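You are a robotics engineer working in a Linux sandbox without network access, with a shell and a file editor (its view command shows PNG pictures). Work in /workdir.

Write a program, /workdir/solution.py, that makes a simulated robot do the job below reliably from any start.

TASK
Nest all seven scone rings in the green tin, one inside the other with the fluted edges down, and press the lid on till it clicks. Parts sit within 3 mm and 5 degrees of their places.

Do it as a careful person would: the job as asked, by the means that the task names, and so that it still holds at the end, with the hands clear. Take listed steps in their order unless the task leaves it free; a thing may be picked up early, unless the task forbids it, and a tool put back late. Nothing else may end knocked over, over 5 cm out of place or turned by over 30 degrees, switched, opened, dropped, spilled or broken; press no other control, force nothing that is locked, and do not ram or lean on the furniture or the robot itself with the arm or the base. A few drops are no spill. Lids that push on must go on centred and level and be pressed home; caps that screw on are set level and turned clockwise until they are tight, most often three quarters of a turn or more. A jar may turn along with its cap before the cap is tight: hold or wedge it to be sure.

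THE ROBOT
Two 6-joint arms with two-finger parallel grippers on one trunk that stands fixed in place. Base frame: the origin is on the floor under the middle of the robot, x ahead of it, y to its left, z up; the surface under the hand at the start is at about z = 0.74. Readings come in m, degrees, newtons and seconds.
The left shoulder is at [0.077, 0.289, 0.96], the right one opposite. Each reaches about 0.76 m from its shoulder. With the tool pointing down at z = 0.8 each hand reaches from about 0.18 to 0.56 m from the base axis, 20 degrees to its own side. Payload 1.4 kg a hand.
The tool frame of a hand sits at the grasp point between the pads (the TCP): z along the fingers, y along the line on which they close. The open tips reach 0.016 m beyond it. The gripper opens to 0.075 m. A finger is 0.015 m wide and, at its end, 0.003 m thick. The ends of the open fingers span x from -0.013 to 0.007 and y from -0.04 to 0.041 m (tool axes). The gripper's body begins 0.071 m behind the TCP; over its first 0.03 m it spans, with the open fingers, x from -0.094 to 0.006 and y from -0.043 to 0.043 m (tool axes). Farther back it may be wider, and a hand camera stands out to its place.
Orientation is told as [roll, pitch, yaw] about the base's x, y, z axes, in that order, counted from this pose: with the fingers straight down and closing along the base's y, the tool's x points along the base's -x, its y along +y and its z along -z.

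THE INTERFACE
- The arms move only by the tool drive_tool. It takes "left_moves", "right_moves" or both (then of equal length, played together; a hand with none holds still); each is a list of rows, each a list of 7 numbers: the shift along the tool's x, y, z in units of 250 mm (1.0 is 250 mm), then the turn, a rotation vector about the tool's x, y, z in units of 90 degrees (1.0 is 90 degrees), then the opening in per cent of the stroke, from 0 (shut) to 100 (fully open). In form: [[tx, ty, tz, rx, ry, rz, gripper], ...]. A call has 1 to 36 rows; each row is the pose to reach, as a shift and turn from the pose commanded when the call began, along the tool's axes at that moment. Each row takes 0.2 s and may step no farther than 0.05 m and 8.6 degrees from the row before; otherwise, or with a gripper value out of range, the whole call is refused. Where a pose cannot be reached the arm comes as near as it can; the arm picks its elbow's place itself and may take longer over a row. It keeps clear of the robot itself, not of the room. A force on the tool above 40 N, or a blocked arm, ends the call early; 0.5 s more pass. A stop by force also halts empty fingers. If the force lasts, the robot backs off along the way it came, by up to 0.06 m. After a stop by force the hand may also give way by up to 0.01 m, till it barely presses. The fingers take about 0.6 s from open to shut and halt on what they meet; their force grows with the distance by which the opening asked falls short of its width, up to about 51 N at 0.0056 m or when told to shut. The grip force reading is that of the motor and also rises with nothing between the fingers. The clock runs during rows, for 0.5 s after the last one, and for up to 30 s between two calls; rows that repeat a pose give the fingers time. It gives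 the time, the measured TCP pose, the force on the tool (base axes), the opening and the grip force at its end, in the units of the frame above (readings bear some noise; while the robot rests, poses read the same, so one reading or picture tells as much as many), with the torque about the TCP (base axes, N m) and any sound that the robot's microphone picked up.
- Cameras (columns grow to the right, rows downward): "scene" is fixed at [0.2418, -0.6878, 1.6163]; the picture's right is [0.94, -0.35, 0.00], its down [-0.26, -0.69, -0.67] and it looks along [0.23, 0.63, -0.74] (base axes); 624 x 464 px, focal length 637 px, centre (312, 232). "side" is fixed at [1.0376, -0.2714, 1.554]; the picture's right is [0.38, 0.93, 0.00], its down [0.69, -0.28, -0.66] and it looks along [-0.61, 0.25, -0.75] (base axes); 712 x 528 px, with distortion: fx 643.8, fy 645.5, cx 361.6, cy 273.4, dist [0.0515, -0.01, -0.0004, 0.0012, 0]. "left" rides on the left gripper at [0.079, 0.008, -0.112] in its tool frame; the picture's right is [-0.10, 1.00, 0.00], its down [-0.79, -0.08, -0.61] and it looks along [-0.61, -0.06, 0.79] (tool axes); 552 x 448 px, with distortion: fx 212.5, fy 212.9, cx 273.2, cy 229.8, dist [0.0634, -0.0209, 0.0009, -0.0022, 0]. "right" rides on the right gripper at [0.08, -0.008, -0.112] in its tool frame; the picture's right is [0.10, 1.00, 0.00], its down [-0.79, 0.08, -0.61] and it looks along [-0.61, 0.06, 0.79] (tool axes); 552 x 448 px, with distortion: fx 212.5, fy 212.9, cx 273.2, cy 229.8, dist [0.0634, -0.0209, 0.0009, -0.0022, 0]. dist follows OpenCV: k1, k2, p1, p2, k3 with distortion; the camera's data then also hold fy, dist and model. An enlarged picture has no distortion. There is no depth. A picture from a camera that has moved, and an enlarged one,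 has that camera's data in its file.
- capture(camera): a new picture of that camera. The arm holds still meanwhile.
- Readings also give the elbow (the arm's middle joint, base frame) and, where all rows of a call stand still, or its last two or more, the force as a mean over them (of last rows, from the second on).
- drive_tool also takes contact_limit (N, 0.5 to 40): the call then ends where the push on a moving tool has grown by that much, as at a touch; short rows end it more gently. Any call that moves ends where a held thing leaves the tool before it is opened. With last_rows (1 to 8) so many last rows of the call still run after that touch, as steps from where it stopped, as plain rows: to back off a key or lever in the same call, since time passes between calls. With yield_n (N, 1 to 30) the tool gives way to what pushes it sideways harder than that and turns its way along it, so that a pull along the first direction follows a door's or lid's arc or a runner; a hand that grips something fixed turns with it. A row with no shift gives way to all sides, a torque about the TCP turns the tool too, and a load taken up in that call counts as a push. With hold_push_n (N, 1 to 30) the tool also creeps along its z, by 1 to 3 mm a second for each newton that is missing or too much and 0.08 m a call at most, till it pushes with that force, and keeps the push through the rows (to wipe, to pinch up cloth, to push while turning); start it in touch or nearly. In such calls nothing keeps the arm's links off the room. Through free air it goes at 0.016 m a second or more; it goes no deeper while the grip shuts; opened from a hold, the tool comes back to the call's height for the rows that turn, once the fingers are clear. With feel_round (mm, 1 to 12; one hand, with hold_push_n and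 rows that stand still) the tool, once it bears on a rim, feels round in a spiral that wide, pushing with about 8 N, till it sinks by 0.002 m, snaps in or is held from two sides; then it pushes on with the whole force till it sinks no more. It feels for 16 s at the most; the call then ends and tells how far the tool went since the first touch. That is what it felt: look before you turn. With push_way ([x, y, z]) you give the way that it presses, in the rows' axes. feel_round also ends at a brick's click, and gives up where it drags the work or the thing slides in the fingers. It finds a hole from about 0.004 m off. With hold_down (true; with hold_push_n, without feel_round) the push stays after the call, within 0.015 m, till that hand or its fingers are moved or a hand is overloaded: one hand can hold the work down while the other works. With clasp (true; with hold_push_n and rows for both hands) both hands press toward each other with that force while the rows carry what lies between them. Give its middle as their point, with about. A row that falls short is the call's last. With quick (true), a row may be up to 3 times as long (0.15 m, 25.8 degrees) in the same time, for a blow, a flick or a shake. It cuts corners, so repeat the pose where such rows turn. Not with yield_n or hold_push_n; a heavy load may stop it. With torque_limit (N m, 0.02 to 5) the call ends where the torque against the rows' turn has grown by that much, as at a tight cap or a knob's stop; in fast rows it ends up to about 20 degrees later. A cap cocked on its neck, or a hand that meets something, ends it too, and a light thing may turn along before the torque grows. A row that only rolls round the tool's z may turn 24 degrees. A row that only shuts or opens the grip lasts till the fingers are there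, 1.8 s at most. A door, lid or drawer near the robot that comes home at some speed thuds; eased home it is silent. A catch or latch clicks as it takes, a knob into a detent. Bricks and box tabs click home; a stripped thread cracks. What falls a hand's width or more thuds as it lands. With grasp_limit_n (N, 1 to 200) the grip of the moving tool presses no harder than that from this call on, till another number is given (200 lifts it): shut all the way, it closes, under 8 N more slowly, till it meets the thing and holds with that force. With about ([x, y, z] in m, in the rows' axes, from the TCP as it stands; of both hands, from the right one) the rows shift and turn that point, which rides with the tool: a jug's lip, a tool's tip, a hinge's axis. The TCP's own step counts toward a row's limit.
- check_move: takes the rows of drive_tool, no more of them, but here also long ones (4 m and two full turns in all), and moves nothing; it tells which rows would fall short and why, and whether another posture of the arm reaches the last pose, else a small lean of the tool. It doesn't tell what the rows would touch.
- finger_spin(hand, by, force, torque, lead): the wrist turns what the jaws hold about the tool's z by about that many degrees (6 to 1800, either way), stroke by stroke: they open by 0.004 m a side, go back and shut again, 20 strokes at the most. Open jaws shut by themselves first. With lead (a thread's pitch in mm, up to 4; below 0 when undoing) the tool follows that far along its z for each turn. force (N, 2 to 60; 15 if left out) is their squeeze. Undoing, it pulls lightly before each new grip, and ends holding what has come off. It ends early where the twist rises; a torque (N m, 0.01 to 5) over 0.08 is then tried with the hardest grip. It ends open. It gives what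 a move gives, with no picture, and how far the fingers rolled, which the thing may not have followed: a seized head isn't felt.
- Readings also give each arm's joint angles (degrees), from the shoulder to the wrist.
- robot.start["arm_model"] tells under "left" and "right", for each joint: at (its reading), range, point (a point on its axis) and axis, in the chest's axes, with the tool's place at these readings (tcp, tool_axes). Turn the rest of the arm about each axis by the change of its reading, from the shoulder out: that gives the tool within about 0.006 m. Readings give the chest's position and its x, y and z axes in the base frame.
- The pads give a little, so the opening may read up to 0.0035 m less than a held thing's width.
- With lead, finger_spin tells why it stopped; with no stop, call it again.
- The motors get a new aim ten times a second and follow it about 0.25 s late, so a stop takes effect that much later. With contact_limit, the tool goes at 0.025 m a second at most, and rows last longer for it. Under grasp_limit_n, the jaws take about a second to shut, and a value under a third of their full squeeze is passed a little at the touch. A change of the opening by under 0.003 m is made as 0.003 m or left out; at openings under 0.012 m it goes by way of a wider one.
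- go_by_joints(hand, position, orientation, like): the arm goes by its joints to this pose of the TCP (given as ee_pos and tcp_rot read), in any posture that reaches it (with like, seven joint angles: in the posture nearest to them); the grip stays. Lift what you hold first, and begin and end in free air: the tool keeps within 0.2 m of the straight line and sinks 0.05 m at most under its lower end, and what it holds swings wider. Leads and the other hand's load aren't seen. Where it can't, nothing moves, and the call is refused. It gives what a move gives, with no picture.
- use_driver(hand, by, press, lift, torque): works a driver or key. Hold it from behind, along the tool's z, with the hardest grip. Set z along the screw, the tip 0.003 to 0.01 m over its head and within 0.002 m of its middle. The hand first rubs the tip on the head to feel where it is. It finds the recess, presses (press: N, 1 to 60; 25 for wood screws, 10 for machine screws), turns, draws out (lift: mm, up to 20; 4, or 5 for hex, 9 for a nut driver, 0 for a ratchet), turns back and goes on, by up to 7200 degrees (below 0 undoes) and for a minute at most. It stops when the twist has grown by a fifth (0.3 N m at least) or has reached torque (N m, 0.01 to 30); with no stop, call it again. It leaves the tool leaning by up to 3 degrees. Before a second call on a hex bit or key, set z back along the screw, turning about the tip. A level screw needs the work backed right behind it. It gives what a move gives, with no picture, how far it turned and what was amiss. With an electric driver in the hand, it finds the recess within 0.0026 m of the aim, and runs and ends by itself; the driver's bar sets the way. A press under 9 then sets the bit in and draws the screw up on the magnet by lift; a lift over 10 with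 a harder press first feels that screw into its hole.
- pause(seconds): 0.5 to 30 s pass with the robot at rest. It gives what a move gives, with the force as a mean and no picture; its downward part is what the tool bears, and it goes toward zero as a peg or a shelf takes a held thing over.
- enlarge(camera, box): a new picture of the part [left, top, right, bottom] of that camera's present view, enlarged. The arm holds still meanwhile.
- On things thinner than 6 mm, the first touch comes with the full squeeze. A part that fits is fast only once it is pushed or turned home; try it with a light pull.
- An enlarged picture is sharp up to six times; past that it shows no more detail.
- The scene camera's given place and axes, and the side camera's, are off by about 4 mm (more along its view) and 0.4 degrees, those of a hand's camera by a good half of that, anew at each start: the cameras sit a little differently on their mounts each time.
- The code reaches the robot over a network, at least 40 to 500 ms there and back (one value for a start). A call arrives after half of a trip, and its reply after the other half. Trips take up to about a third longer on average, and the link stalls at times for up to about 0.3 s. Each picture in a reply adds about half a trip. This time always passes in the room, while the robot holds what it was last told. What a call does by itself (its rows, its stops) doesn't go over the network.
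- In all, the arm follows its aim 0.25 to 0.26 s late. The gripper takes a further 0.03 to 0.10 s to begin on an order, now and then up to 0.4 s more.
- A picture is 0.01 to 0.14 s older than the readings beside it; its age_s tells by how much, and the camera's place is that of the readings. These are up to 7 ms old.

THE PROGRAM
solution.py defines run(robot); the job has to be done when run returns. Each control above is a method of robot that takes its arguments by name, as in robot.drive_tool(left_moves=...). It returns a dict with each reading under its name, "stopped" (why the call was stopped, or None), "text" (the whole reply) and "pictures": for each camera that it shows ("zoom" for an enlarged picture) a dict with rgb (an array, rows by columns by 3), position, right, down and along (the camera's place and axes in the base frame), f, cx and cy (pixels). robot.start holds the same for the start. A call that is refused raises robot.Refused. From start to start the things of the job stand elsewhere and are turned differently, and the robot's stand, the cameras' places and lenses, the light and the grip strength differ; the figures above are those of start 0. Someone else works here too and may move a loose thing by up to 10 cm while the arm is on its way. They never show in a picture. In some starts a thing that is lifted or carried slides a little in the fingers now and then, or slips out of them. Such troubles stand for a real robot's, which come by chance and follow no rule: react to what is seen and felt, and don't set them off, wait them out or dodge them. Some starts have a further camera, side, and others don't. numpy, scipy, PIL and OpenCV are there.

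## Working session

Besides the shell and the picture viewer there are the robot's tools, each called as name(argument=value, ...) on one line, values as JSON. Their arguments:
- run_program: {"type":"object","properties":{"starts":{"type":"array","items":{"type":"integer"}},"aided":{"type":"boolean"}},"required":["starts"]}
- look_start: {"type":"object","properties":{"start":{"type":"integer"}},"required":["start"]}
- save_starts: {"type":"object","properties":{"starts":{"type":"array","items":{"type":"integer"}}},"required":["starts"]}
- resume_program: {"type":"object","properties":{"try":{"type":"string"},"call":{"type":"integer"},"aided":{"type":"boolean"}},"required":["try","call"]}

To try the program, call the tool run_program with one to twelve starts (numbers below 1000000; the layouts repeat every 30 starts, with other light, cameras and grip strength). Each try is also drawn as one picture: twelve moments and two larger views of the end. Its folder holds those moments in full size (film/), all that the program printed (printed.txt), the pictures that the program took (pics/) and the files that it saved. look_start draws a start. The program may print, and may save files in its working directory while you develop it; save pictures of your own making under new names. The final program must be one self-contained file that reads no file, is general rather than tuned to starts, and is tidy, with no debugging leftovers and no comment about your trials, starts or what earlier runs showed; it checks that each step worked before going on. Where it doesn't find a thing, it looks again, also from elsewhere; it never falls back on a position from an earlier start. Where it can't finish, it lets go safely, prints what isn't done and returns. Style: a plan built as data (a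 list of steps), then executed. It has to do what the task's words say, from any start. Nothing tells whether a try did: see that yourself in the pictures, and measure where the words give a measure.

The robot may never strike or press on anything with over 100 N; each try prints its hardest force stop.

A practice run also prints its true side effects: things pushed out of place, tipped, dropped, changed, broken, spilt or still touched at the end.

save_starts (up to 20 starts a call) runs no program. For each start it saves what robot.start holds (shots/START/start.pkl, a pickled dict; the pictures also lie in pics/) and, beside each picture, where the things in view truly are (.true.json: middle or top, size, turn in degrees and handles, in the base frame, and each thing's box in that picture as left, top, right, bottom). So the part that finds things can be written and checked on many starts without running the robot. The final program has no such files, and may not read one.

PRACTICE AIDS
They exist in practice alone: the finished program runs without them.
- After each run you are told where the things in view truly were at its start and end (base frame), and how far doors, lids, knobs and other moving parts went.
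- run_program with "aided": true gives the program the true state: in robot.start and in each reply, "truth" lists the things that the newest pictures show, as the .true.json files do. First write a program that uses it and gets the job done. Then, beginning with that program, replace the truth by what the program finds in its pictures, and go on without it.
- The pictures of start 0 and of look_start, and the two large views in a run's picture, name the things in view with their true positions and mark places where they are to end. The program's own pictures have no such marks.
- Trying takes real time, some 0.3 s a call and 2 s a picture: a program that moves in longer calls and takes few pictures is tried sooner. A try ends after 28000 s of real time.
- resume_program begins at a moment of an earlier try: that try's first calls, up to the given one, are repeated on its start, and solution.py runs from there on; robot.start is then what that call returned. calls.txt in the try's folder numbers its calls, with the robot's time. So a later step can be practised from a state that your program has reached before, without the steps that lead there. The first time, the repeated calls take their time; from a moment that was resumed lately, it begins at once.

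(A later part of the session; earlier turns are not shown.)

```bash
cd /workdir && ls && wc -l src/*.py dev/*.py && cat mk.sh && cat src/10_geo.py src/20_vision.py
```

```text
dev
mk.sh
pics
runs
shots
solution.py
src
start0
tmp
   101 src/10_geo.py
   233 src/20_vision.py
   121 src/25_parts.py
   201 src/30_arm.py
   224 src/40_bench.py
   209 src/50_hands.py
   188 src/60_job.py
    50 src/90_run.py
    24 dev/a1.py
    29 dev/a2.py
    39 dev/a3.py
    45 dev/a4.py
    23 dev/a5.py
    16 dev/a6.py
    49 dev/base.py
    29 dev/c1.py
    19 dev/c2.py
    31 dev/c3.py
    28 dev/c4.py
    19 dev/c5.py
    20 dev/c6.py
    22 dev/c7.py
    24 dev/c8.py
    17 dev/c9.py
    14 dev/crop.py
    18 dev/e1.py
    21 dev/e2.py
    30 dev/e3.py
    59 dev/e4.py
    45 dev/e5.py
    59 dev/e6.py
    51 dev/e7.py
    74 dev/e8.py
    31 dev/e9.py
    13 dev/errs.py
    26 dev/fine.py
    30 dev/g1.py
    15 dev/g2.py
    27 dev/g3.py
    11 dev/h1.py
    18 dev/h2.py
    24 dev/joints.py
    11 dev/kept.py
    15 dev/land.py
    14 dev/lib.py
   145 dev/old_arm.py
    71 dev/old_calibration.py
    38 dev/old_survey.py
    29 dev/picks.py
    20 dev/plot.py
    23 dev/show.py
    20 dev/slack.py
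    11 dev/slack2.py
     9 dev/truth.py
    62 dev/vis0.py
    83 dev/x_common.py
    39 dev/x_fric.py
    31 dev/x_fric2.py
     9 dev/x_off.py
   101 dev/x_spy.py
    45 dev/x_steer.py
  3103 total
#!/bin/sh
# mk.sh [extra files]: builds solution.py from src (plus dev wrappers)
cd /workdir && cat src/*.py "$@" | python -c "
import sys,re
s=sys.stdin.read()
s=re.sub(r'\n+(# -{10,})',r'\n\n\n\1',s)
open('solution.py','w').write(s.rstrip()+'\n')" && python -m py_compile solution.py && rm -rf __pycache__
"""Nests seven scone rings in their tin, the largest first, and presses the lid on.

Lengths are in metres and angles in radians unless a name says otherwise. A pose is a 4 x 4 matrix in the base frame.
"""
import itertools
from dataclasses import dataclass

import cv2
import numpy as np
from scipy import ndimage

MM = 0.001
DEG = np.pi / 180
UP = np.array([0.0, 0.0, 1.0])
TABLE = 0.74

# The fingers, in tool axes: where they end, their edge that faces the camera, and how they grow from the tip up.
TIP_Z = 16 * MM
FINGER_FRONT = 6.5 * MM
FINGERTIP = np.array([FINGER_FRONT, 0, TIP_Z])
TIP_MIDDLE = np.array([-1.5 * MM, 0, TIP_Z])
FINGER_HEIGHTS = np.array([0.0, 26.7, 72.0]) * MM
FINGER_THICKNESS = np.array([2.95, 7.65, 27.0]) * MM
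FINGER_BACK = np.array([-6.6, -28.1, -72.0]) * MM
STROKE = 75 * MM


# ------------------------------------------------------------------------------------------------------- geometry

def turn(vector):
    return cv2.Rodrigues(np.array(vector, float))[0]


def turn_vector(rotation):
    return cv2.Rodrigues(np.ascontiguousarray(rotation))[0].ravel()


def frame(position, rotation=np.eye(3)):
    pose = np.eye(4)
    pose[:3, :3], pose[:3, 3] = rotation, position
    return pose


def moved(pose, shift, vector=(0, 0, 0)):
    """The pose shifted, and turned about its own origin, both along the base axes."""
    return frame(pose[:3, 3] + shift, turn(vector) @ pose[:3, :3])


def difference(goal, pose):
    """The shift and the turn that take the pose to the goal."""
    return np.r_[goal[:3, 3] - pose[:3, 3], turn_vector(goal[:3, :3] @ pose[:3, :3].T)]


def apply(pose, points):
    return points @ pose[:3, :3].T + pose[:3, 3]


def inverse(pose):
    return frame(-pose[:3, :3].T @ pose[:3, 3], pose[:3, :3].T)


def tool_axes(yaw, pitch=0.0, roll=0.0):
    return turn([0, 0, yaw]) @ turn([0, pitch, 0]) @ turn([roll, 0, 0]) @ np.diag([-1.0, 1.0, -1.0])


def bearing(vector):
    return np.arctan2(vector[1], vector[0])


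def toward(angle):
    return np.array([np.cos(angle), np.sin(angle)])


def length(vector):
    return np.linalg.norm(vector, axis=-1)


def unit(vector):
    return vector / (length(vector)[..., None] + 1e-12)


def arc(radius, z, start, end, count=96):
    """Points on a level arc, as dense as `count` points round a whole circle."""
    angles = np.linspace(start, end, max(round((end - start) * count / (2 * np.pi)), 4), endpoint=False)
    return np.c_[radius * toward(angles).T, np.full(len(angles), z)]


def circle(radius, z=0.0, count=96):
    return arc(radius, z, 0, 2 * np.pi, count)


def finger_section(height):
    """A finger's thickness and the x of its far edge at this height over its tip."""
    return np.interp(height, FINGER_HEIGHTS, FINGER_THICKNESS), np.interp(height, FINGER_HEIGHTS, FINGER_BACK)


def finger_corners(gap, side, heights):
    return np.array([[x, side * (gap / 2 + y), TIP_Z - height] for height in heights
                     for thickness, back in [finger_section(height)] for x in (FINGER_FRONT, back) for y in (0, thickness)])


# --------------------------------------------------------------------------------------------------------- vision

RIM = 1 * MM
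PROFILE_STEP = 0.25 * MM


def soft(value, half):
    return value / (np.abs(value) + half)


def edge_response(kind, slope):
    """How much an outline of this kind shows. slope(d) gives brightness and greenness steps d further out."""
    if kind == "ring":
        inner, outer = (soft(side * (slope(-side * RIM) + slope(-side * RIM / 2))[..., 0], 0.3) for side in (1, -1))
        return (np.maximum(inner, -0.3 * inner) + np.maximum(outer, -0.3 * outer)) / 2
    here = slope(0)
    bright, green = soft(here[..., 0], 0.25), soft(here[..., 1], 0.1)
    if kind == "tin":
        return 0.7 * np.maximum(green, 0) + 0.3 * np.abs(bright)
    if kind == "lid":
        return 0.5 * np.maximum(-green, 0) + 0.5 * np.maximum(bright, -0.4 * bright)
    return 0.6 * np.maximum(bright, -0.4 * bright) + 0.4 * np.maximum(green, 0)


def camera_pose(picture):
    u, _, vt = np.linalg.svd(np.c_[picture["right"], picture["down"], picture["along"]])
    return frame(picture["position"], u @ vt)


class View:
    """A picture with its camera's pose; a hand's picture also has the tool's pose at that moment."""

    def __init__(self, picture, pose=None, tool=None):
        self.picture, self.tool = picture, tool
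        self.pose = camera_pose(picture) if pose is None else pose
        logs = np.log(picture["rgb"].astype(np.float32) + 20)
        self.layers = np.dstack([logs.mean(2), logs[..., 1] - logs[..., 0], logs[..., 1] - logs[..., 2]])
        self.clear = np.zeros(logs.shape[:2], np.uint8)
        self.clear[3:-3, 3:-3] = 1

    def depth(self, points):
        return np.maximum((points - self.pose[:3, 3]) @ self.pose[:3, 2], 2 * MM)

    def project(self, points):
        picture = self.picture
        x, y = np.moveaxis((points - self.pose[:3, 3]) @ self.pose[:3, :2], -1, 0) / self.depth(points)
        if "dist" in picture:
            k1, k2, p1, p2, _ = picture["dist"]
            r = np.minimum(x * x + y * y, 3.0)
            k = 1 + k1 * r + k2 * r * r
            x, y = x * k + 2 * p1 * x * y + p2 * (r + 2 * x * x), y * k + p1 * (r + 2 * y * y) + 2 * p2 * x * y
        return np.stack([picture["cx"] + picture["f"] * x, picture["cy"] + picture.get("fy", picture["f"]) * y], -1) - 0.5

    def sample(self, pixels):
        return cv2.remap(self.layers, pixels.astype(np.float32), None, cv2.INTER_LINEAR, borderMode=cv2.BORDER_REPLICATE)

    def shows(self, pixels):
        return cv2.remap(self.clear, np.atleast_2d(pixels)[None].astype(np.float32) if pixels.ndim == 2
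                         else pixels.astype(np.float32), None, cv2.INTER_NEAREST).reshape(pixels.shape[:-1]) > 0

    def cover(self, corners, margin=1.2 * MM):
        """Marks what the convex body with these corners hides."""
        hull = cv2.convexHull(np.clip(self.project(corners), -3e4, 3e4).round().astype(np.int32))
        width = 1 + 2 * round(margin * self.picture["f"] / self.depth(corners).max())
        cv2.fillConvexPoly(self.clear, hull, 0)
        cv2.polylines(self.clear, [hull], True, 0, width)

    def cover_gripper(self, tool, gap):
        for side, heights in itertools.product((1, -1), (FINGER_HEIGHTS[:2], FINGER_HEIGHTS[1:])):
            self.cover(apply(tool, finger_corners(gap, side, heights)))
        reach = 36 * MM + gap / 2
        self.cover(apply(tool, np.array(list(itertools.product((-0.094, 0.008), (-reach, reach), (-0.056, -0.15))))))

    def across(self, kind, points, reach):
        """The response along the normals of an outline, whose points run anticlockwise as the camera sees them."""
        pixels = self.project(points)
        along = unit(np.gradient(pixels, axis=0))
        outward = np.c_[-along[:, 1], along[:, 0]]
        scale = self.picture["f"] / self.depth(points)
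        steps = round((reach + 3 * MM) / PROFILE_STEP)
        offsets = np.arange(-steps, steps + 1) * PROFILE_STEP
        rays = pixels[:, None] + outward[:, None] * np.outer(scale, offsets)[..., None]
        profiles = sum(self.sample(rays + k * along[:, None]) for k in (-1.5, 0, 1.5)) / 3
        blur = max(1.2, 0.6 / np.median(scale) / PROFILE_STEP)
        slopes = ndimage.gaussian_filter1d(profiles, blur, axis=1, order=1, mode="nearest") * blur * 2.5
        response = edge_response(kind, lambda d: np.roll(slopes, -round(d / PROFILE_STEP), axis=1))
        return pixels, outward / scale[:, None], offsets, response

    def responses(self, kind, points):
        """The responses right on an outline, at those of its points that are in view."""
        pixels, _, offsets, response = self.across(kind, points, 0)
        return response[:, np.abs(offsets) < 0.4 * MM].max(1)[self.shows(pixels)]

    def fit(self, kinds, outlines, spreads, windows):
        """The x that lays outlines(x) on the picture's edges, given how far each of its numbers may be from zero."""
        x, prior = np.zeros(len(spreads)), np.diag(1 / np.square(spreads))
        for window in np.array(windows) * MM:
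            varied = [outlines(x + 1e-5 * axis) for axis in np.eye(len(x))]
            rows, misses, weights = [], [], []
            for index, (kind, points) in enumerate(zip(kinds, outlines(x))):
                pixels, normals, offsets, response = self.across(kind, points, window)
                best = (response * np.exp(-0.5 * (offsets / window) ** 2) * (np.abs(offsets) < 1.3 * window)).argmax(1)
                before, peak, after = (response[np.arange(len(best)), np.clip(best + k, 0, len(offsets) - 1)] for k in (-1, 0, 1))
                fraction = np.clip(0.5 * (before - after) / np.minimum(before - 2 * peak + after, -1e-6), -1, 1)
                others = self.project(np.array([other[index] for other in varied]))
                rows.append(np.sum((others - pixels) * normals, -1).T / 1e-5)
                misses.append(offsets[best] + fraction * PROFILE_STEP)
                weights.append(self.shows(pixels) * np.clip((peak - 0.08) / 0.4, 0, 1))
            rows, misses, weights = np.vstack(rows), np.concatenate(misses), np.concatenate(weights)
            step = np.zeros(len(x))
            for scale in (1.0, 0.6, 0.4, 0.3, 0.3):
                trust = weights / (1 + ((misses - rows @ step) / (scale * window)) ** 2) ** 2 / (0.5 * MM) ** 2
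                step = np.linalg.solve(rows.T @ (rows * trust[:, None]) + prior, rows.T @ (trust * misses) - prior @ x)
            x += step
        return x

    def fit_bead(self, outline, spreads):
        """Like fit, from close by and finer: centres outline(x) between the two edges of a ring's rolled rim."""
        x, prior = np.zeros(len(spreads)), np.diag(1 / np.square(spreads))
        offsets = np.arange(-30, 31) * RIM / 10
        for first in range(3):
            points = outline(x)
            pixels = self.project(points)
            along = unit(np.gradient(pixels, axis=0))
            outward = np.c_[-along[:, 1], along[:, 0]]

            def shift(others):
                return np.sum((self.project(others) - pixels) * outward, -1) / 1e-5

            scale = np.abs(shift(points + 1e-5 * unit(np.cross(points - self.pose[:3, 3], np.gradient(points, axis=0)))))
            rows = np.array([shift(outline(x + 1e-5 * axis)) / scale for axis in np.eye(len(x))]).T
            rays = pixels[:, None] + outward[:, None] * np.outer(scale, offsets)[..., None]
            profiles = sum(self.sample(rays + k * along[:, None]) for k in range(-2, 3)) / 5
            blur = 1.2 / np.median(scale) / (RIM / 10)
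            slopes = ndimage.gaussian_filter1d(profiles, blur, axis=1, order=1, mode="nearest") * blur * 2.5
            edges = soft(length(slopes * [1, 1.4, 1.4]), 0.02)
            seen, step = self.shows(pixels), np.zeros(len(x))
            likelihood = np.exp(4 * sum(ndimage.shift(edges, (0, side * 9.5), order=1, mode="nearest") for side in (1, -1)))
            for width in np.repeat((0.5, 0.4, 0.3, 0.2, 0.15)[first:], 4) * MM:
                weights = likelihood * np.exp(-0.5 * ((offsets - (rows @ step)[:, None]) / width) ** 2) + 1e-30
                misses, trust = weights @ offsets / weights.sum(1), seen / (0.25 * MM) ** 2
                step = np.linalg.solve(rows.T @ (rows * trust[:, None]) + prior, rows.T @ (trust * misses) - prior @ x)
            x += step
        return x

    def flatten(self, plane, half, cell):
        """The picture as seen square on to a plane, around that plane's origin, and where it is in view."""
        axis = np.arange(-round(half / cell), round(half / cell) + 1) * cell
        points = apply(plane, np.dstack([*np.meshgrid(axis, axis), np.zeros((len(axis),) * 2)]))
        pixels = self.project(points)
        return self.sample(pixels), self.shows(pixels) & (self.depth(points) > 0.05), axis

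    def circles(self, kind, radii, plane, half, cell=0.5 * MM, count=3):
        """For each radius the likeliest circles of this kind in a plane: lists of (score, centre)."""
        pad = int((max(radii) + 2 * RIM) / cell) + 2
        layers, seen, axis = self.flatten(plane, half + pad * cell, cell)
        blur = max(0.8, 0.6 * self.depth(plane[:3, 3]) / self.picture["f"] / cell)
        dx, dy = (ndimage.gaussian_filter(layers[..., :2], (blur, blur, 0), order=order) * blur * 2.5
                  for order in ((0, 1, 0), (1, 0, 0)))

        def shifted(image, offset):
            matrix = np.float32([[1, 0, offset[0] / cell], [0, 1, offset[1] / cell]])
            return cv2.warpAffine(image, matrix, image.shape[1::-1], flags=cv2.INTER_LINEAR | cv2.WARP_INVERSE_MAP)

        size = len(axis) - 2 * pad
        sums, counts = np.zeros((2, len(radii), size, size), np.float32)
        for angle in np.arange(48) * np.pi / 24:
            c, s = toward(angle).astype(np.float32)
            slope = dx * c + dy * s
            response = edge_response(kind, lambda d: shifted(slope, d * toward(angle)) if d else slope)
            response = (response - 0.6 * np.abs(soft(dy[..., 0] * c - dx[..., 0] * s, 0.25))) * seen
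            for index, radius in enumerate(radii):
                i, j = np.round(pad + radius * toward(angle) / cell).astype(int)
                sums[index] += response[j:j + size, i:i + size]
                counts[index] += seen[j:j + size, i:i + size]
        found = []
        for scores in sums / np.sqrt(48 * np.maximum(counts, 24)):
            rows, columns = np.nonzero(scores == cv2.dilate(scores, np.ones((9, 9), np.uint8)))
            best = np.argsort(-scores[rows, columns])[:count]
            found.append([(float(scores[r, c]), apply(plane, np.array([axis[c + pad], axis[r + pad], 0])))
                          for r, c in zip(rows[best], columns[best])])
        return found


def distinct(candidates, apart=0.01):
    """Of (score, point) pairs, the best ones that lie apart, the very best first."""
    kept = []
    for score, point in sorted(candidates, key=lambda candidate: -candidate[0]):
        if all(length(point - other) > apart for _, other in kept):
            kept.append((score, point))
    return kept


def finger_outlines(gap):
    """The edges of the open fingers that stand out against the table, in tool axes."""
    outlines = []
    for side in (1, -1):
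        def point(height, back, outer):
            thickness, far = finger_section(height)
            return np.array([far if back else FINGER_FRONT, side * (gap / 2 + (thickness if outer else 0.025 * height)), TIP_Z - height])
        tip = np.linspace(point(0, False, True), point(0, False, False), 9)[3:7]
        edges = [np.linspace(point(56 * MM, False, True), point(30 * MM, False, True), 12),
                 np.linspace(point(24 * MM, False, True), point(2 * MM, False, True), 14), tip,
                 np.linspace(point(0, False, False), point(0, True, False), 8)[1:-1],
                 np.linspace(point(3 * MM, True, False), point(26 * MM, True, False), 12)]
        outlines += [edge[::side] for edge in edges]
    return outlines


def enlarged(robot, camera, whole, points):
    """An enlarged picture that holds these points, which the view `whole` of that camera locates."""
    size = np.array(whole.clear.shape[::-1])
    pixels = np.clip(whole.project(points), 0, size)
    half = size * np.clip(np.max(np.ptp(pixels, axis=0) / size), 1 / 5, 1) / 2
    middle = np.clip((pixels.min(0) + pixels.max(0)) / 2, half, size - half)
    box = np.r_[middle - half, middle + half].round().astype(int).tolist()
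    return robot.enlarge(camera=camera, box=box)["pictures"]["zoom"]


def mosaic(robot, camera, split):
    """A sharp picture of all that a camera sees, pieced together from enlarged ones."""
    whole = robot.start["pictures"][camera]
    size = np.array(whole["rgb"].shape[1::-1])
    picture = {key: split * whole[key] for key in ("f", "cx", "cy")}
    picture["rgb"] = np.zeros((*split * size[::-1], 3), np.uint8)
    for corner in np.array(list(itertools.product(range(split), repeat=2))):
        box = np.clip([corner * size // split - 4, (corner + 1) * size // split + 4], 0, size)
        tile = robot.enlarge(camera=camera, box=box.ravel().tolist())["pictures"]["zoom"]
        scale = picture["f"] / tile["f"]
        shift = [picture[key] - scale * tile[key] + (scale - 1) / 2 for key in ("cx", "cy")]
        cv2.warpAffine(tile["rgb"], np.c_[np.eye(2) * scale, shift], (split * size).tolist(), picture["rgb"],
                       borderMode=cv2.BORDER_TRANSPARENT)
    return {**tile, **picture}
```

```bash
cd /workdir && cat src/25_parts.py src/30_arm.py
```

```text
# ---------------------------------------------------------------------------------------------------------- parts

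TIN_FLOOR = 4 * MM
LABEL_TOP, LABEL_BOTTOM = 27.3 * MM, 3 * MM
KNOB_WIDTH = 23 * MM
LID_SHUT = 31.5 * MM
ENOUGH_SUPPORT = {"ring": 0.42, "tin": 0.25, "lid": 0.22}


@dataclass(eq=False)
class Part:
    """A round thing. Its frame sits in the middle of its foot; rim is the radius and the height of its top edge."""
    name: str
    kind: str
    radius: float
    height: float
    rim: tuple
    place: np.ndarray = None

    @property
    def hub(self):
        """The middle of the rim."""
        return UP * self.rim[1]

    def bounds(self, pose, margin=12 * MM):
        return apply(pose, np.vstack([circle(self.radius + margin, z, 12) for z in (0, self.height)]))

    def displaced(self, pose, x):
        """The pose shifted by x[:3] and tilted by x[3:5] about the middle of the rim."""
        pivot = frame(self.hub)
        return moved(pose @ pivot, x[:3], [x[3], x[4], 0]) @ inverse(pivot)

    def edges(self, eye):
        """The kinds and the points of the outlines that an eye sees, all in the part's frame."""
        near = bearing(eye)
        if self.kind == "ring":
            return [("ring", circle(*self.rim))]
        side = np.arccos(min(self.radius / length(eye[:2]), 0.9))
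        if self.kind == "lid":
            return [("lid", arc(*self.rim, near + side, near - side + 2 * np.pi)),
                    ("lid", arc(self.rim[0], 0, near - side, near + side))]
        return [("tin", circle(*self.rim))] + [(kind, arc(self.radius, z, near - 0.85 * side, near + 0.85 * side))
                                               for kind, z in (("lid", LABEL_TOP), ("tin", LABEL_BOTTOM))]

    def hide(self, view, pose):
        """Marks what the part hides in a view."""
        top, bottom = (apply(pose, circle(self.radius, z, 24)) for z in (self.rim[1], 0))
        if self.kind == "lid":
            view.cover(np.vstack([top, bottom]), 2 * MM)
        else:
            for index in range(24):
                view.cover(np.vstack([top[[index - 1, index]], bottom[[index - 1, index]]]), 2 * MM)


def scone_ring(diameter):
    radius, height = diameter * MM / 2, 32 * MM
    return Part(f"the {diameter} mm ring", "ring", radius, height, (radius - RIM, height - RIM))


@dataclass
class Sighting:
    """Where a part's foot is, how well the picture bears that out, and where the rings inside it stand."""
    pose: np.ndarray
    support: float
    inside: dict

    @property
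    def point(self):
        return self.pose[:3, 3]


def refine(view, part, guess, spread=4 * MM, tilt=0.8 * DEG, inside=None, windows=(2.5, 1.5, 1, 0.7)):
    """Fits a part's outlines to a view. `inside` gives rings in it with their offsets and how sure those are."""
    inside = inside or {}
    eye = apply(inverse(guess), view.pose[:3, 3])
    edges = part.edges(eye)
    own = len(edges)
    for ring, (offset, _) in inside.items():
        rim = arc(*ring.rim, bearing(eye), bearing(eye) + 2 * np.pi) + apply(inverse(guess), guess[:3, 3] + np.r_[offset, TIN_FLOOR])
        crossing = rim + (eye - rim) * (part.height - rim[0, 2]) / (eye[2] - rim[0, 2])
        edges.append(("ring", rim[length(crossing[:, :2]) < part.rim[0] - RIM]))

    def outlines(x):
        body = part.displaced(guess, x)
        shifts = np.vstack([np.zeros((own, 2)), x[5:].reshape(-1, 2)])
        return [apply(body, points) + np.r_[shift, 0] for (_, points), shift in zip(edges, shifts)]

    kinds = [kind for kind, _ in edges]
    spreads = np.r_[np.broadcast_to(spread, 3), tilt, tilt, np.repeat([doubt for _, doubt in inside.values()], 2)]
    x = view.fit(kinds, outlines, spreads, windows)
    responses = [view.responses(kind, points) for kind, points in zip(kinds, outlines(x))]
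    return Sighting(part.displaced(guess, x), mean_support(np.concatenate(responses[:own]), 30),
                    {ring: (offset + shift, mean_support(seen, 12)) for (ring, (offset, _)), shift, seen
                     in zip(inside.items(), x[5:].reshape(-1, 2), responses[own:])})


def sharpen(view, part, pose, tilt):
    """A part's pose with its distance from the camera measured as well as can be."""
    if part.kind != "ring":
        return pose
    rim = circle(part.rim[0] + 0.1 * MM, part.rim[1], 160)
    return part.displaced(pose, view.fit_bead(lambda x: apply(part.displaced(pose, x), rim), [4 * MM] * 3 + [tilt] * 2))


def mean_support(responses, least):
    return float(responses.sum() / max(len(responses), least))


def sight(view, part, guess, reach, rise=8 * MM, tilt=0.8 * DEG):
    """The best fit of a part within `reach` sideways and `rise` up or down from a guess."""
    eye = view.pose[:3, 3]
    plane = guess @ frame(part.hub)
    share = rise / abs((eye - plane[:3, 3]) @ plane[:3, 2])
    scales = 1 + np.linspace(-share, share, 1 + 2 * round(share * part.rim[0] / (0.8 * MM))) * (share * part.rim[0] > 0.4 * MM)
    found = view.circles(part.kind, part.rim[0] * scales, plane, reach, 0.5 * MM if reach < 0.04 else MM, 2)
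    likeliest = sorted([(score, eye + (centre - eye) / scale) for scale, circles in zip(scales, found) for score, centre in circles],
                       key=lambda candidate: -candidate[0])[:3]
    guesses = [guess] + [moved(guess, centre - plane[:3, 3]) for _, centre in likeliest]
    return max((refine(view, part, start, [4 * MM, 4 * MM, rise / 2], tilt) for start in guesses), key=lambda fit: fit.support)


# ----------------------------------------------------------------------------------------------------------- arms

JOINT_MARGINS = np.array([[5, 5, 28, 6, 5, 5], [5, 5, 12, 6, 5, 5]]).T * DEG
STRAIGHT_ELBOW = 14 * DEG
NEAREST = 0.23
NEAREST_CAMERA = 0.1
JOINT_DOUBT = 2.5 * DEG

# For each joint: how far friction leaves it behind its aim, the least step that it follows, and its stiffness in N m.
SLACK = np.array([0.16, 0.36, 0.17, 0.22, 0.22, 0.16]) * DEG
LEAST_STEP = np.array([0.1, 0.6, 0, 0, 0, 0.5]) * DEG
STIFFNESS = np.array([80, 80, 80, 10, 10, 10])
MISS_WEIGHTS = np.array([1, 1, 0.5, 0.04, 0.04, 0.02])


class Trouble(Exception):
    """A step did not go as planned."""


class Arm:
    """One arm. Its poses are true ones: the readings corrected by the joints' offsets, as far as they are known."""

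    def __init__(self, robot, name):
        self.robot, self.name = robot, name
        start = robot.start
        model = {key: np.array(value) for key, value in start["arm_model"][name].items()}
        chest = frame(start["chest position"], np.array(start["chest axes"]).T)
        self.real = length(model["axis"]) > 0.5
        self.points = apply(chest, model["point"][self.real])
        self.axes = model["axis"][self.real] @ chest[:3, :3].T
        self.limits = model["range"][self.real] * DEG
        self.model_joints = model["at"][self.real] * DEG
        self.model_pose = chest @ frame(model["tcp"], model["tool_axes"].T)
        self.base = self.points[0, :2]
        self.side = np.sign(self.base[1])
        self.offsets, self.doubt = np.zeros(6), np.eye(6) * JOINT_DOUBT ** 2
        self.take(start)
        self.aim, self.opening, self.push = self.reading, STROKE, 0.0
        self.given_mount = inverse(self.reading) @ camera_pose(start["pictures"][name])
        self.mount = self.given_mount

    def chain(self, joints, spot=np.zeros(3)):
        """The tool's pose at these joint angles, and its Jacobian; both for a spot given in the tool's axes."""
        motion, axes, points = np.eye(4), [], []
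        for axis, point, angle in zip(self.axes, self.points, joints - self.model_joints):
            axes.append(motion[:3, :3] @ axis)
            points.append(apply(motion, point))
            rotation = turn(axis * angle)
            motion = motion @ frame(point - rotation @ point, rotation)
        pose = motion @ self.model_pose @ frame(spot)
        return pose, np.c_[np.cross(axes, pose[:3, 3] - np.array(points)), axes].T

    def solve(self, pose):
        """The joint angles with the elbow up that give this true pose, or None."""
        joints = np.array([0, 40, 80, 55, 90, 0]) * DEG
        joints[0] = bearing(pose[:2, 3] - self.base) * np.sign(self.axes[0, 2])
        for _ in range(20):
            reached, jacobian = self.chain(joints + self.offsets)
            miss = difference(pose, reached)
            if length(miss) < 0.5 * MM:
                return joints
            step = np.linalg.solve(jacobian.T @ jacobian + 1e-5 * np.eye(6), jacobian.T @ miss)
            joints = np.clip(joints + step / max(1, 2 * np.abs(step).max()), *self.limits.T)
            joints[2] = max(joints[2], STRAIGHT_ELBOW + 4 * DEG)
        return None

    def reaches(self, pose):
        joints = self.solve(pose)
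        return (joints is not None and np.all(np.abs(joints[:, None] - self.limits) > JOINT_MARGINS)
                and length((pose @ self.mount)[:2, 3] - self.base) > NEAREST_CAMERA)

    def stance(self, point, lean=0.0, twist=0.0):
        """The pose at this point with the fingers leaning away from the arm's base."""
        return frame(point, tool_axes(bearing(point[:2] - self.base) + twist, -lean))

    def polar(self, distance, angle, z, lean=0.0, twist=0.0):
        return self.stance(np.r_[self.base + distance * toward(angle), z], lean, twist)

    def error(self, joints, offsets=None):
        """The motion that takes a read pose to the true one."""
        return self.chain(joints + (self.offsets if offsets is None else offsets))[0] @ inverse(self.chain(joints)[0])

    @property
    def pose(self):
        return self.error(self.joints) @ self.reading

    @property
    def tip_height(self):
        return apply(self.pose, FINGERTIP)[2]

    def upright(self, foot, twist=0.0):
        """The pose of a part that stands at this point, with its x away from the arm's base but for the twist."""
        return frame(foot, turn(UP * (bearing(foot[:2] - self.base) + twist)))

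    def sensitivity(self, point):
        """How a point that the hand's camera sees, and the level there, move with the joints' offsets."""
        pose, jacobian = self.chain(self.joints + self.offsets)
        return np.vstack([jacobian[:3] + np.cross(jacobian[3:].T, point - pose[:3, 3]).T, jacobian[3:5]])

    def learn(self, seen, foot, errors):
        """Corrects the offsets by a part that was seen in one pose and truly stands upright at `foot`."""
        rows = self.sensitivity(seen[:3, 3])
        gain = self.doubt @ rows.T @ np.linalg.inv(rows @ self.doubt @ rows.T + np.diag(np.square(errors)))
        step = gain @ np.r_[foot - seen[:3, 3], np.cross(seen[:3, 2], UP)[:2]]
        self.offsets, self.doubt = self.offsets + step, self.doubt - gain @ rows @ self.doubt
        return seen[:3, 3] + rows[:3] @ step

    def take(self, reply):
        roll, pitch, yaw = np.array(reply[self.name + "_tcp_rot"]) * DEG
        self.reading = frame(reply[self.name + "_ee_pos"], tool_axes(yaw, pitch, roll))
        self.joints = np.array(reply[self.name + "_joint angles"])[self.real] * DEG
        self.gap = reply[self.name + "_finger_gap"]
        self.force = np.array(reply[self.name + "_ft_force"])
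        self.reply = reply

    def drive(self, aims, opening=None):
        """Plays aims for the readings, one a row."""
        self.opening = self.opening if opening is None else float(np.clip(opening, 0, STROKE))
        for first in range(0, len(aims), 36):
            part = aims[first:first + 36]
            steps = [inverse(self.aim) @ aim for aim in part]
            rows = [[*step[:3, 3] / 0.25, *turn_vector(step[:3, :3]) / (90 * DEG), 100 * self.opening / STROKE] for step in steps]
            self.take(self.robot.drive_tool(**{self.name + "_moves": np.array(rows).tolist()}))
            self.aim = part[-1]
            ended = self.reply["stopped"] or ("out of reach" if "out of reach" in self.reply["text"] else None)
            if ended:
                self.aim, self.push = self.reading, 0.0
                raise Trouble(f"the {self.name} arm stopped short ({ended})")

    def route(self, poses, pace):
        """Aims along straight lines through these true poses; the tool turns with its bearing from the base."""
        def radial(point):
            return turn(UP * bearing(point[:2] - self.base))

        aims, sag = [self.aim], np.clip(self.aim[2, 3] - self.reading[2, 3], 0, 12 * MM)
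        for pose in poses:
            joints = self.solve(pose)
            start, end = aims[-1], moved(inverse(self.error(self.joints if joints is None else joints)) @ pose, UP * sag)
            first, last = (radial(aim[:3, 3]).T @ aim[:3, :3] for aim in (start, end))
            points = np.linspace(start[:3, 3], end[:3, 3], 200)
            distances = length(points[:, :2] - self.base)
            widening = np.maximum(min(NEAREST, distances[0], distances[-1]) / distances, 1)
            points[:, :2] = self.base + (points[:, :2] - self.base) * widening[:, None]
            path = [frame(point, radial(point) @ turn(turn_vector(last @ first.T) * share) @ first)
                    for point, share in zip(points, np.linspace(0, 1, len(points)))]
            steps = np.array([difference(*pair) for pair in zip(path[1:], path)])
            effort = np.r_[0, np.cumsum(np.maximum(length(steps[:, :3]) / pace, length(steps[:, 3:]) / (7 * DEG)))]
            marks = np.linspace(0, effort[-1], int(effort[-1]) + 2)[1:-1]
            aims += [path[index] for index in np.searchsorted(effort, marks)] + [end]
        return aims[1:]

    def go(self, *poses, opening=None, pace=0.04):
        aims = self.route(poses, pace)
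        self.drive(aims + aims[-1:], opening)

    def steer(self, goal, point=FINGERTIP, push=0.0):
        """Goes to a pose close by, placing a point of the tool best, and bears down there with `push` newtons."""
        joints = self.joints + self.offsets
        target = goal @ inverse(self.pose) @ self.chain(joints)[0] @ frame(point)
        free = np.ones(6, bool)
        for _ in range(2):
            step = np.zeros(6)
            for _ in range(4):
                reached, jacobian = self.chain(joints + step, point)
                miss = difference(target, reached)
                step[free] += np.linalg.lstsq(jacobian[:, free] * MISS_WEIGHTS[:, None], miss * MISS_WEIGHTS, rcond=None)[0]
            free &= np.abs(step) >= LEAST_STEP
        count = 2 + int(max(length(goal[:3, 3] - self.pose[:3, 3]) / (8 * MM), np.abs(step).max() / (2 * DEG), abs(push - self.push) / 5))
        start = self.joints + SLACK * np.tanh(step / (0.1 * DEG))
        pushes, self.push = np.linspace(self.push, push, count + 1)[1:], push
        rows = start + np.outer(np.arange(1, count + 1) / count, step) - np.outer(pushes, jacobian[2] / STIFFNESS)
        aims = [self.chain(row)[0] @ inverse(self.chain(self.joints)[0]) @ self.reading for row in rows]
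        self.drive(aims + aims[-1:])

    def lift(self, height):
        self.steer(moved(self.pose, UP * height))

    def grip(self, opening):
        self.drive([self.aim] * 2, opening)

    def look(self, points=None):
        """A view from the hand: enlarged around the given points, or else of everything."""
        if points is None:
            picture = mosaic(self.robot, self.name, 2)
        else:
            picture = enlarged(self.robot, self.name, View(self.robot.start["pictures"][self.name], self.pose @ self.mount), points)
        tool = self.error(self.joints) @ camera_pose(picture) @ inverse(self.given_mount)
        return View(picture, tool @ self.mount, tool)

    def mount_error(self):
        """How far the hand's camera sits from where it is thought to, by the open fingers in its picture."""
        edges = finger_outlines(self.gap)
        view = self.look(apply(self.pose, np.vstack(edges)))
        return view.fit(["finger"] * len(edges), lambda x: [apply(view.tool, edge - x) for edge in edges],
                        [4 * MM] * 3, (8, 5, 3, 2, 1, 0.7, 0.7))

    def inspect(self, points=None):
        """A view in which the gripper itself is masked."""
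        view = self.look(points)
        view.cover_gripper(view.tool, self.gap)
        return view
```

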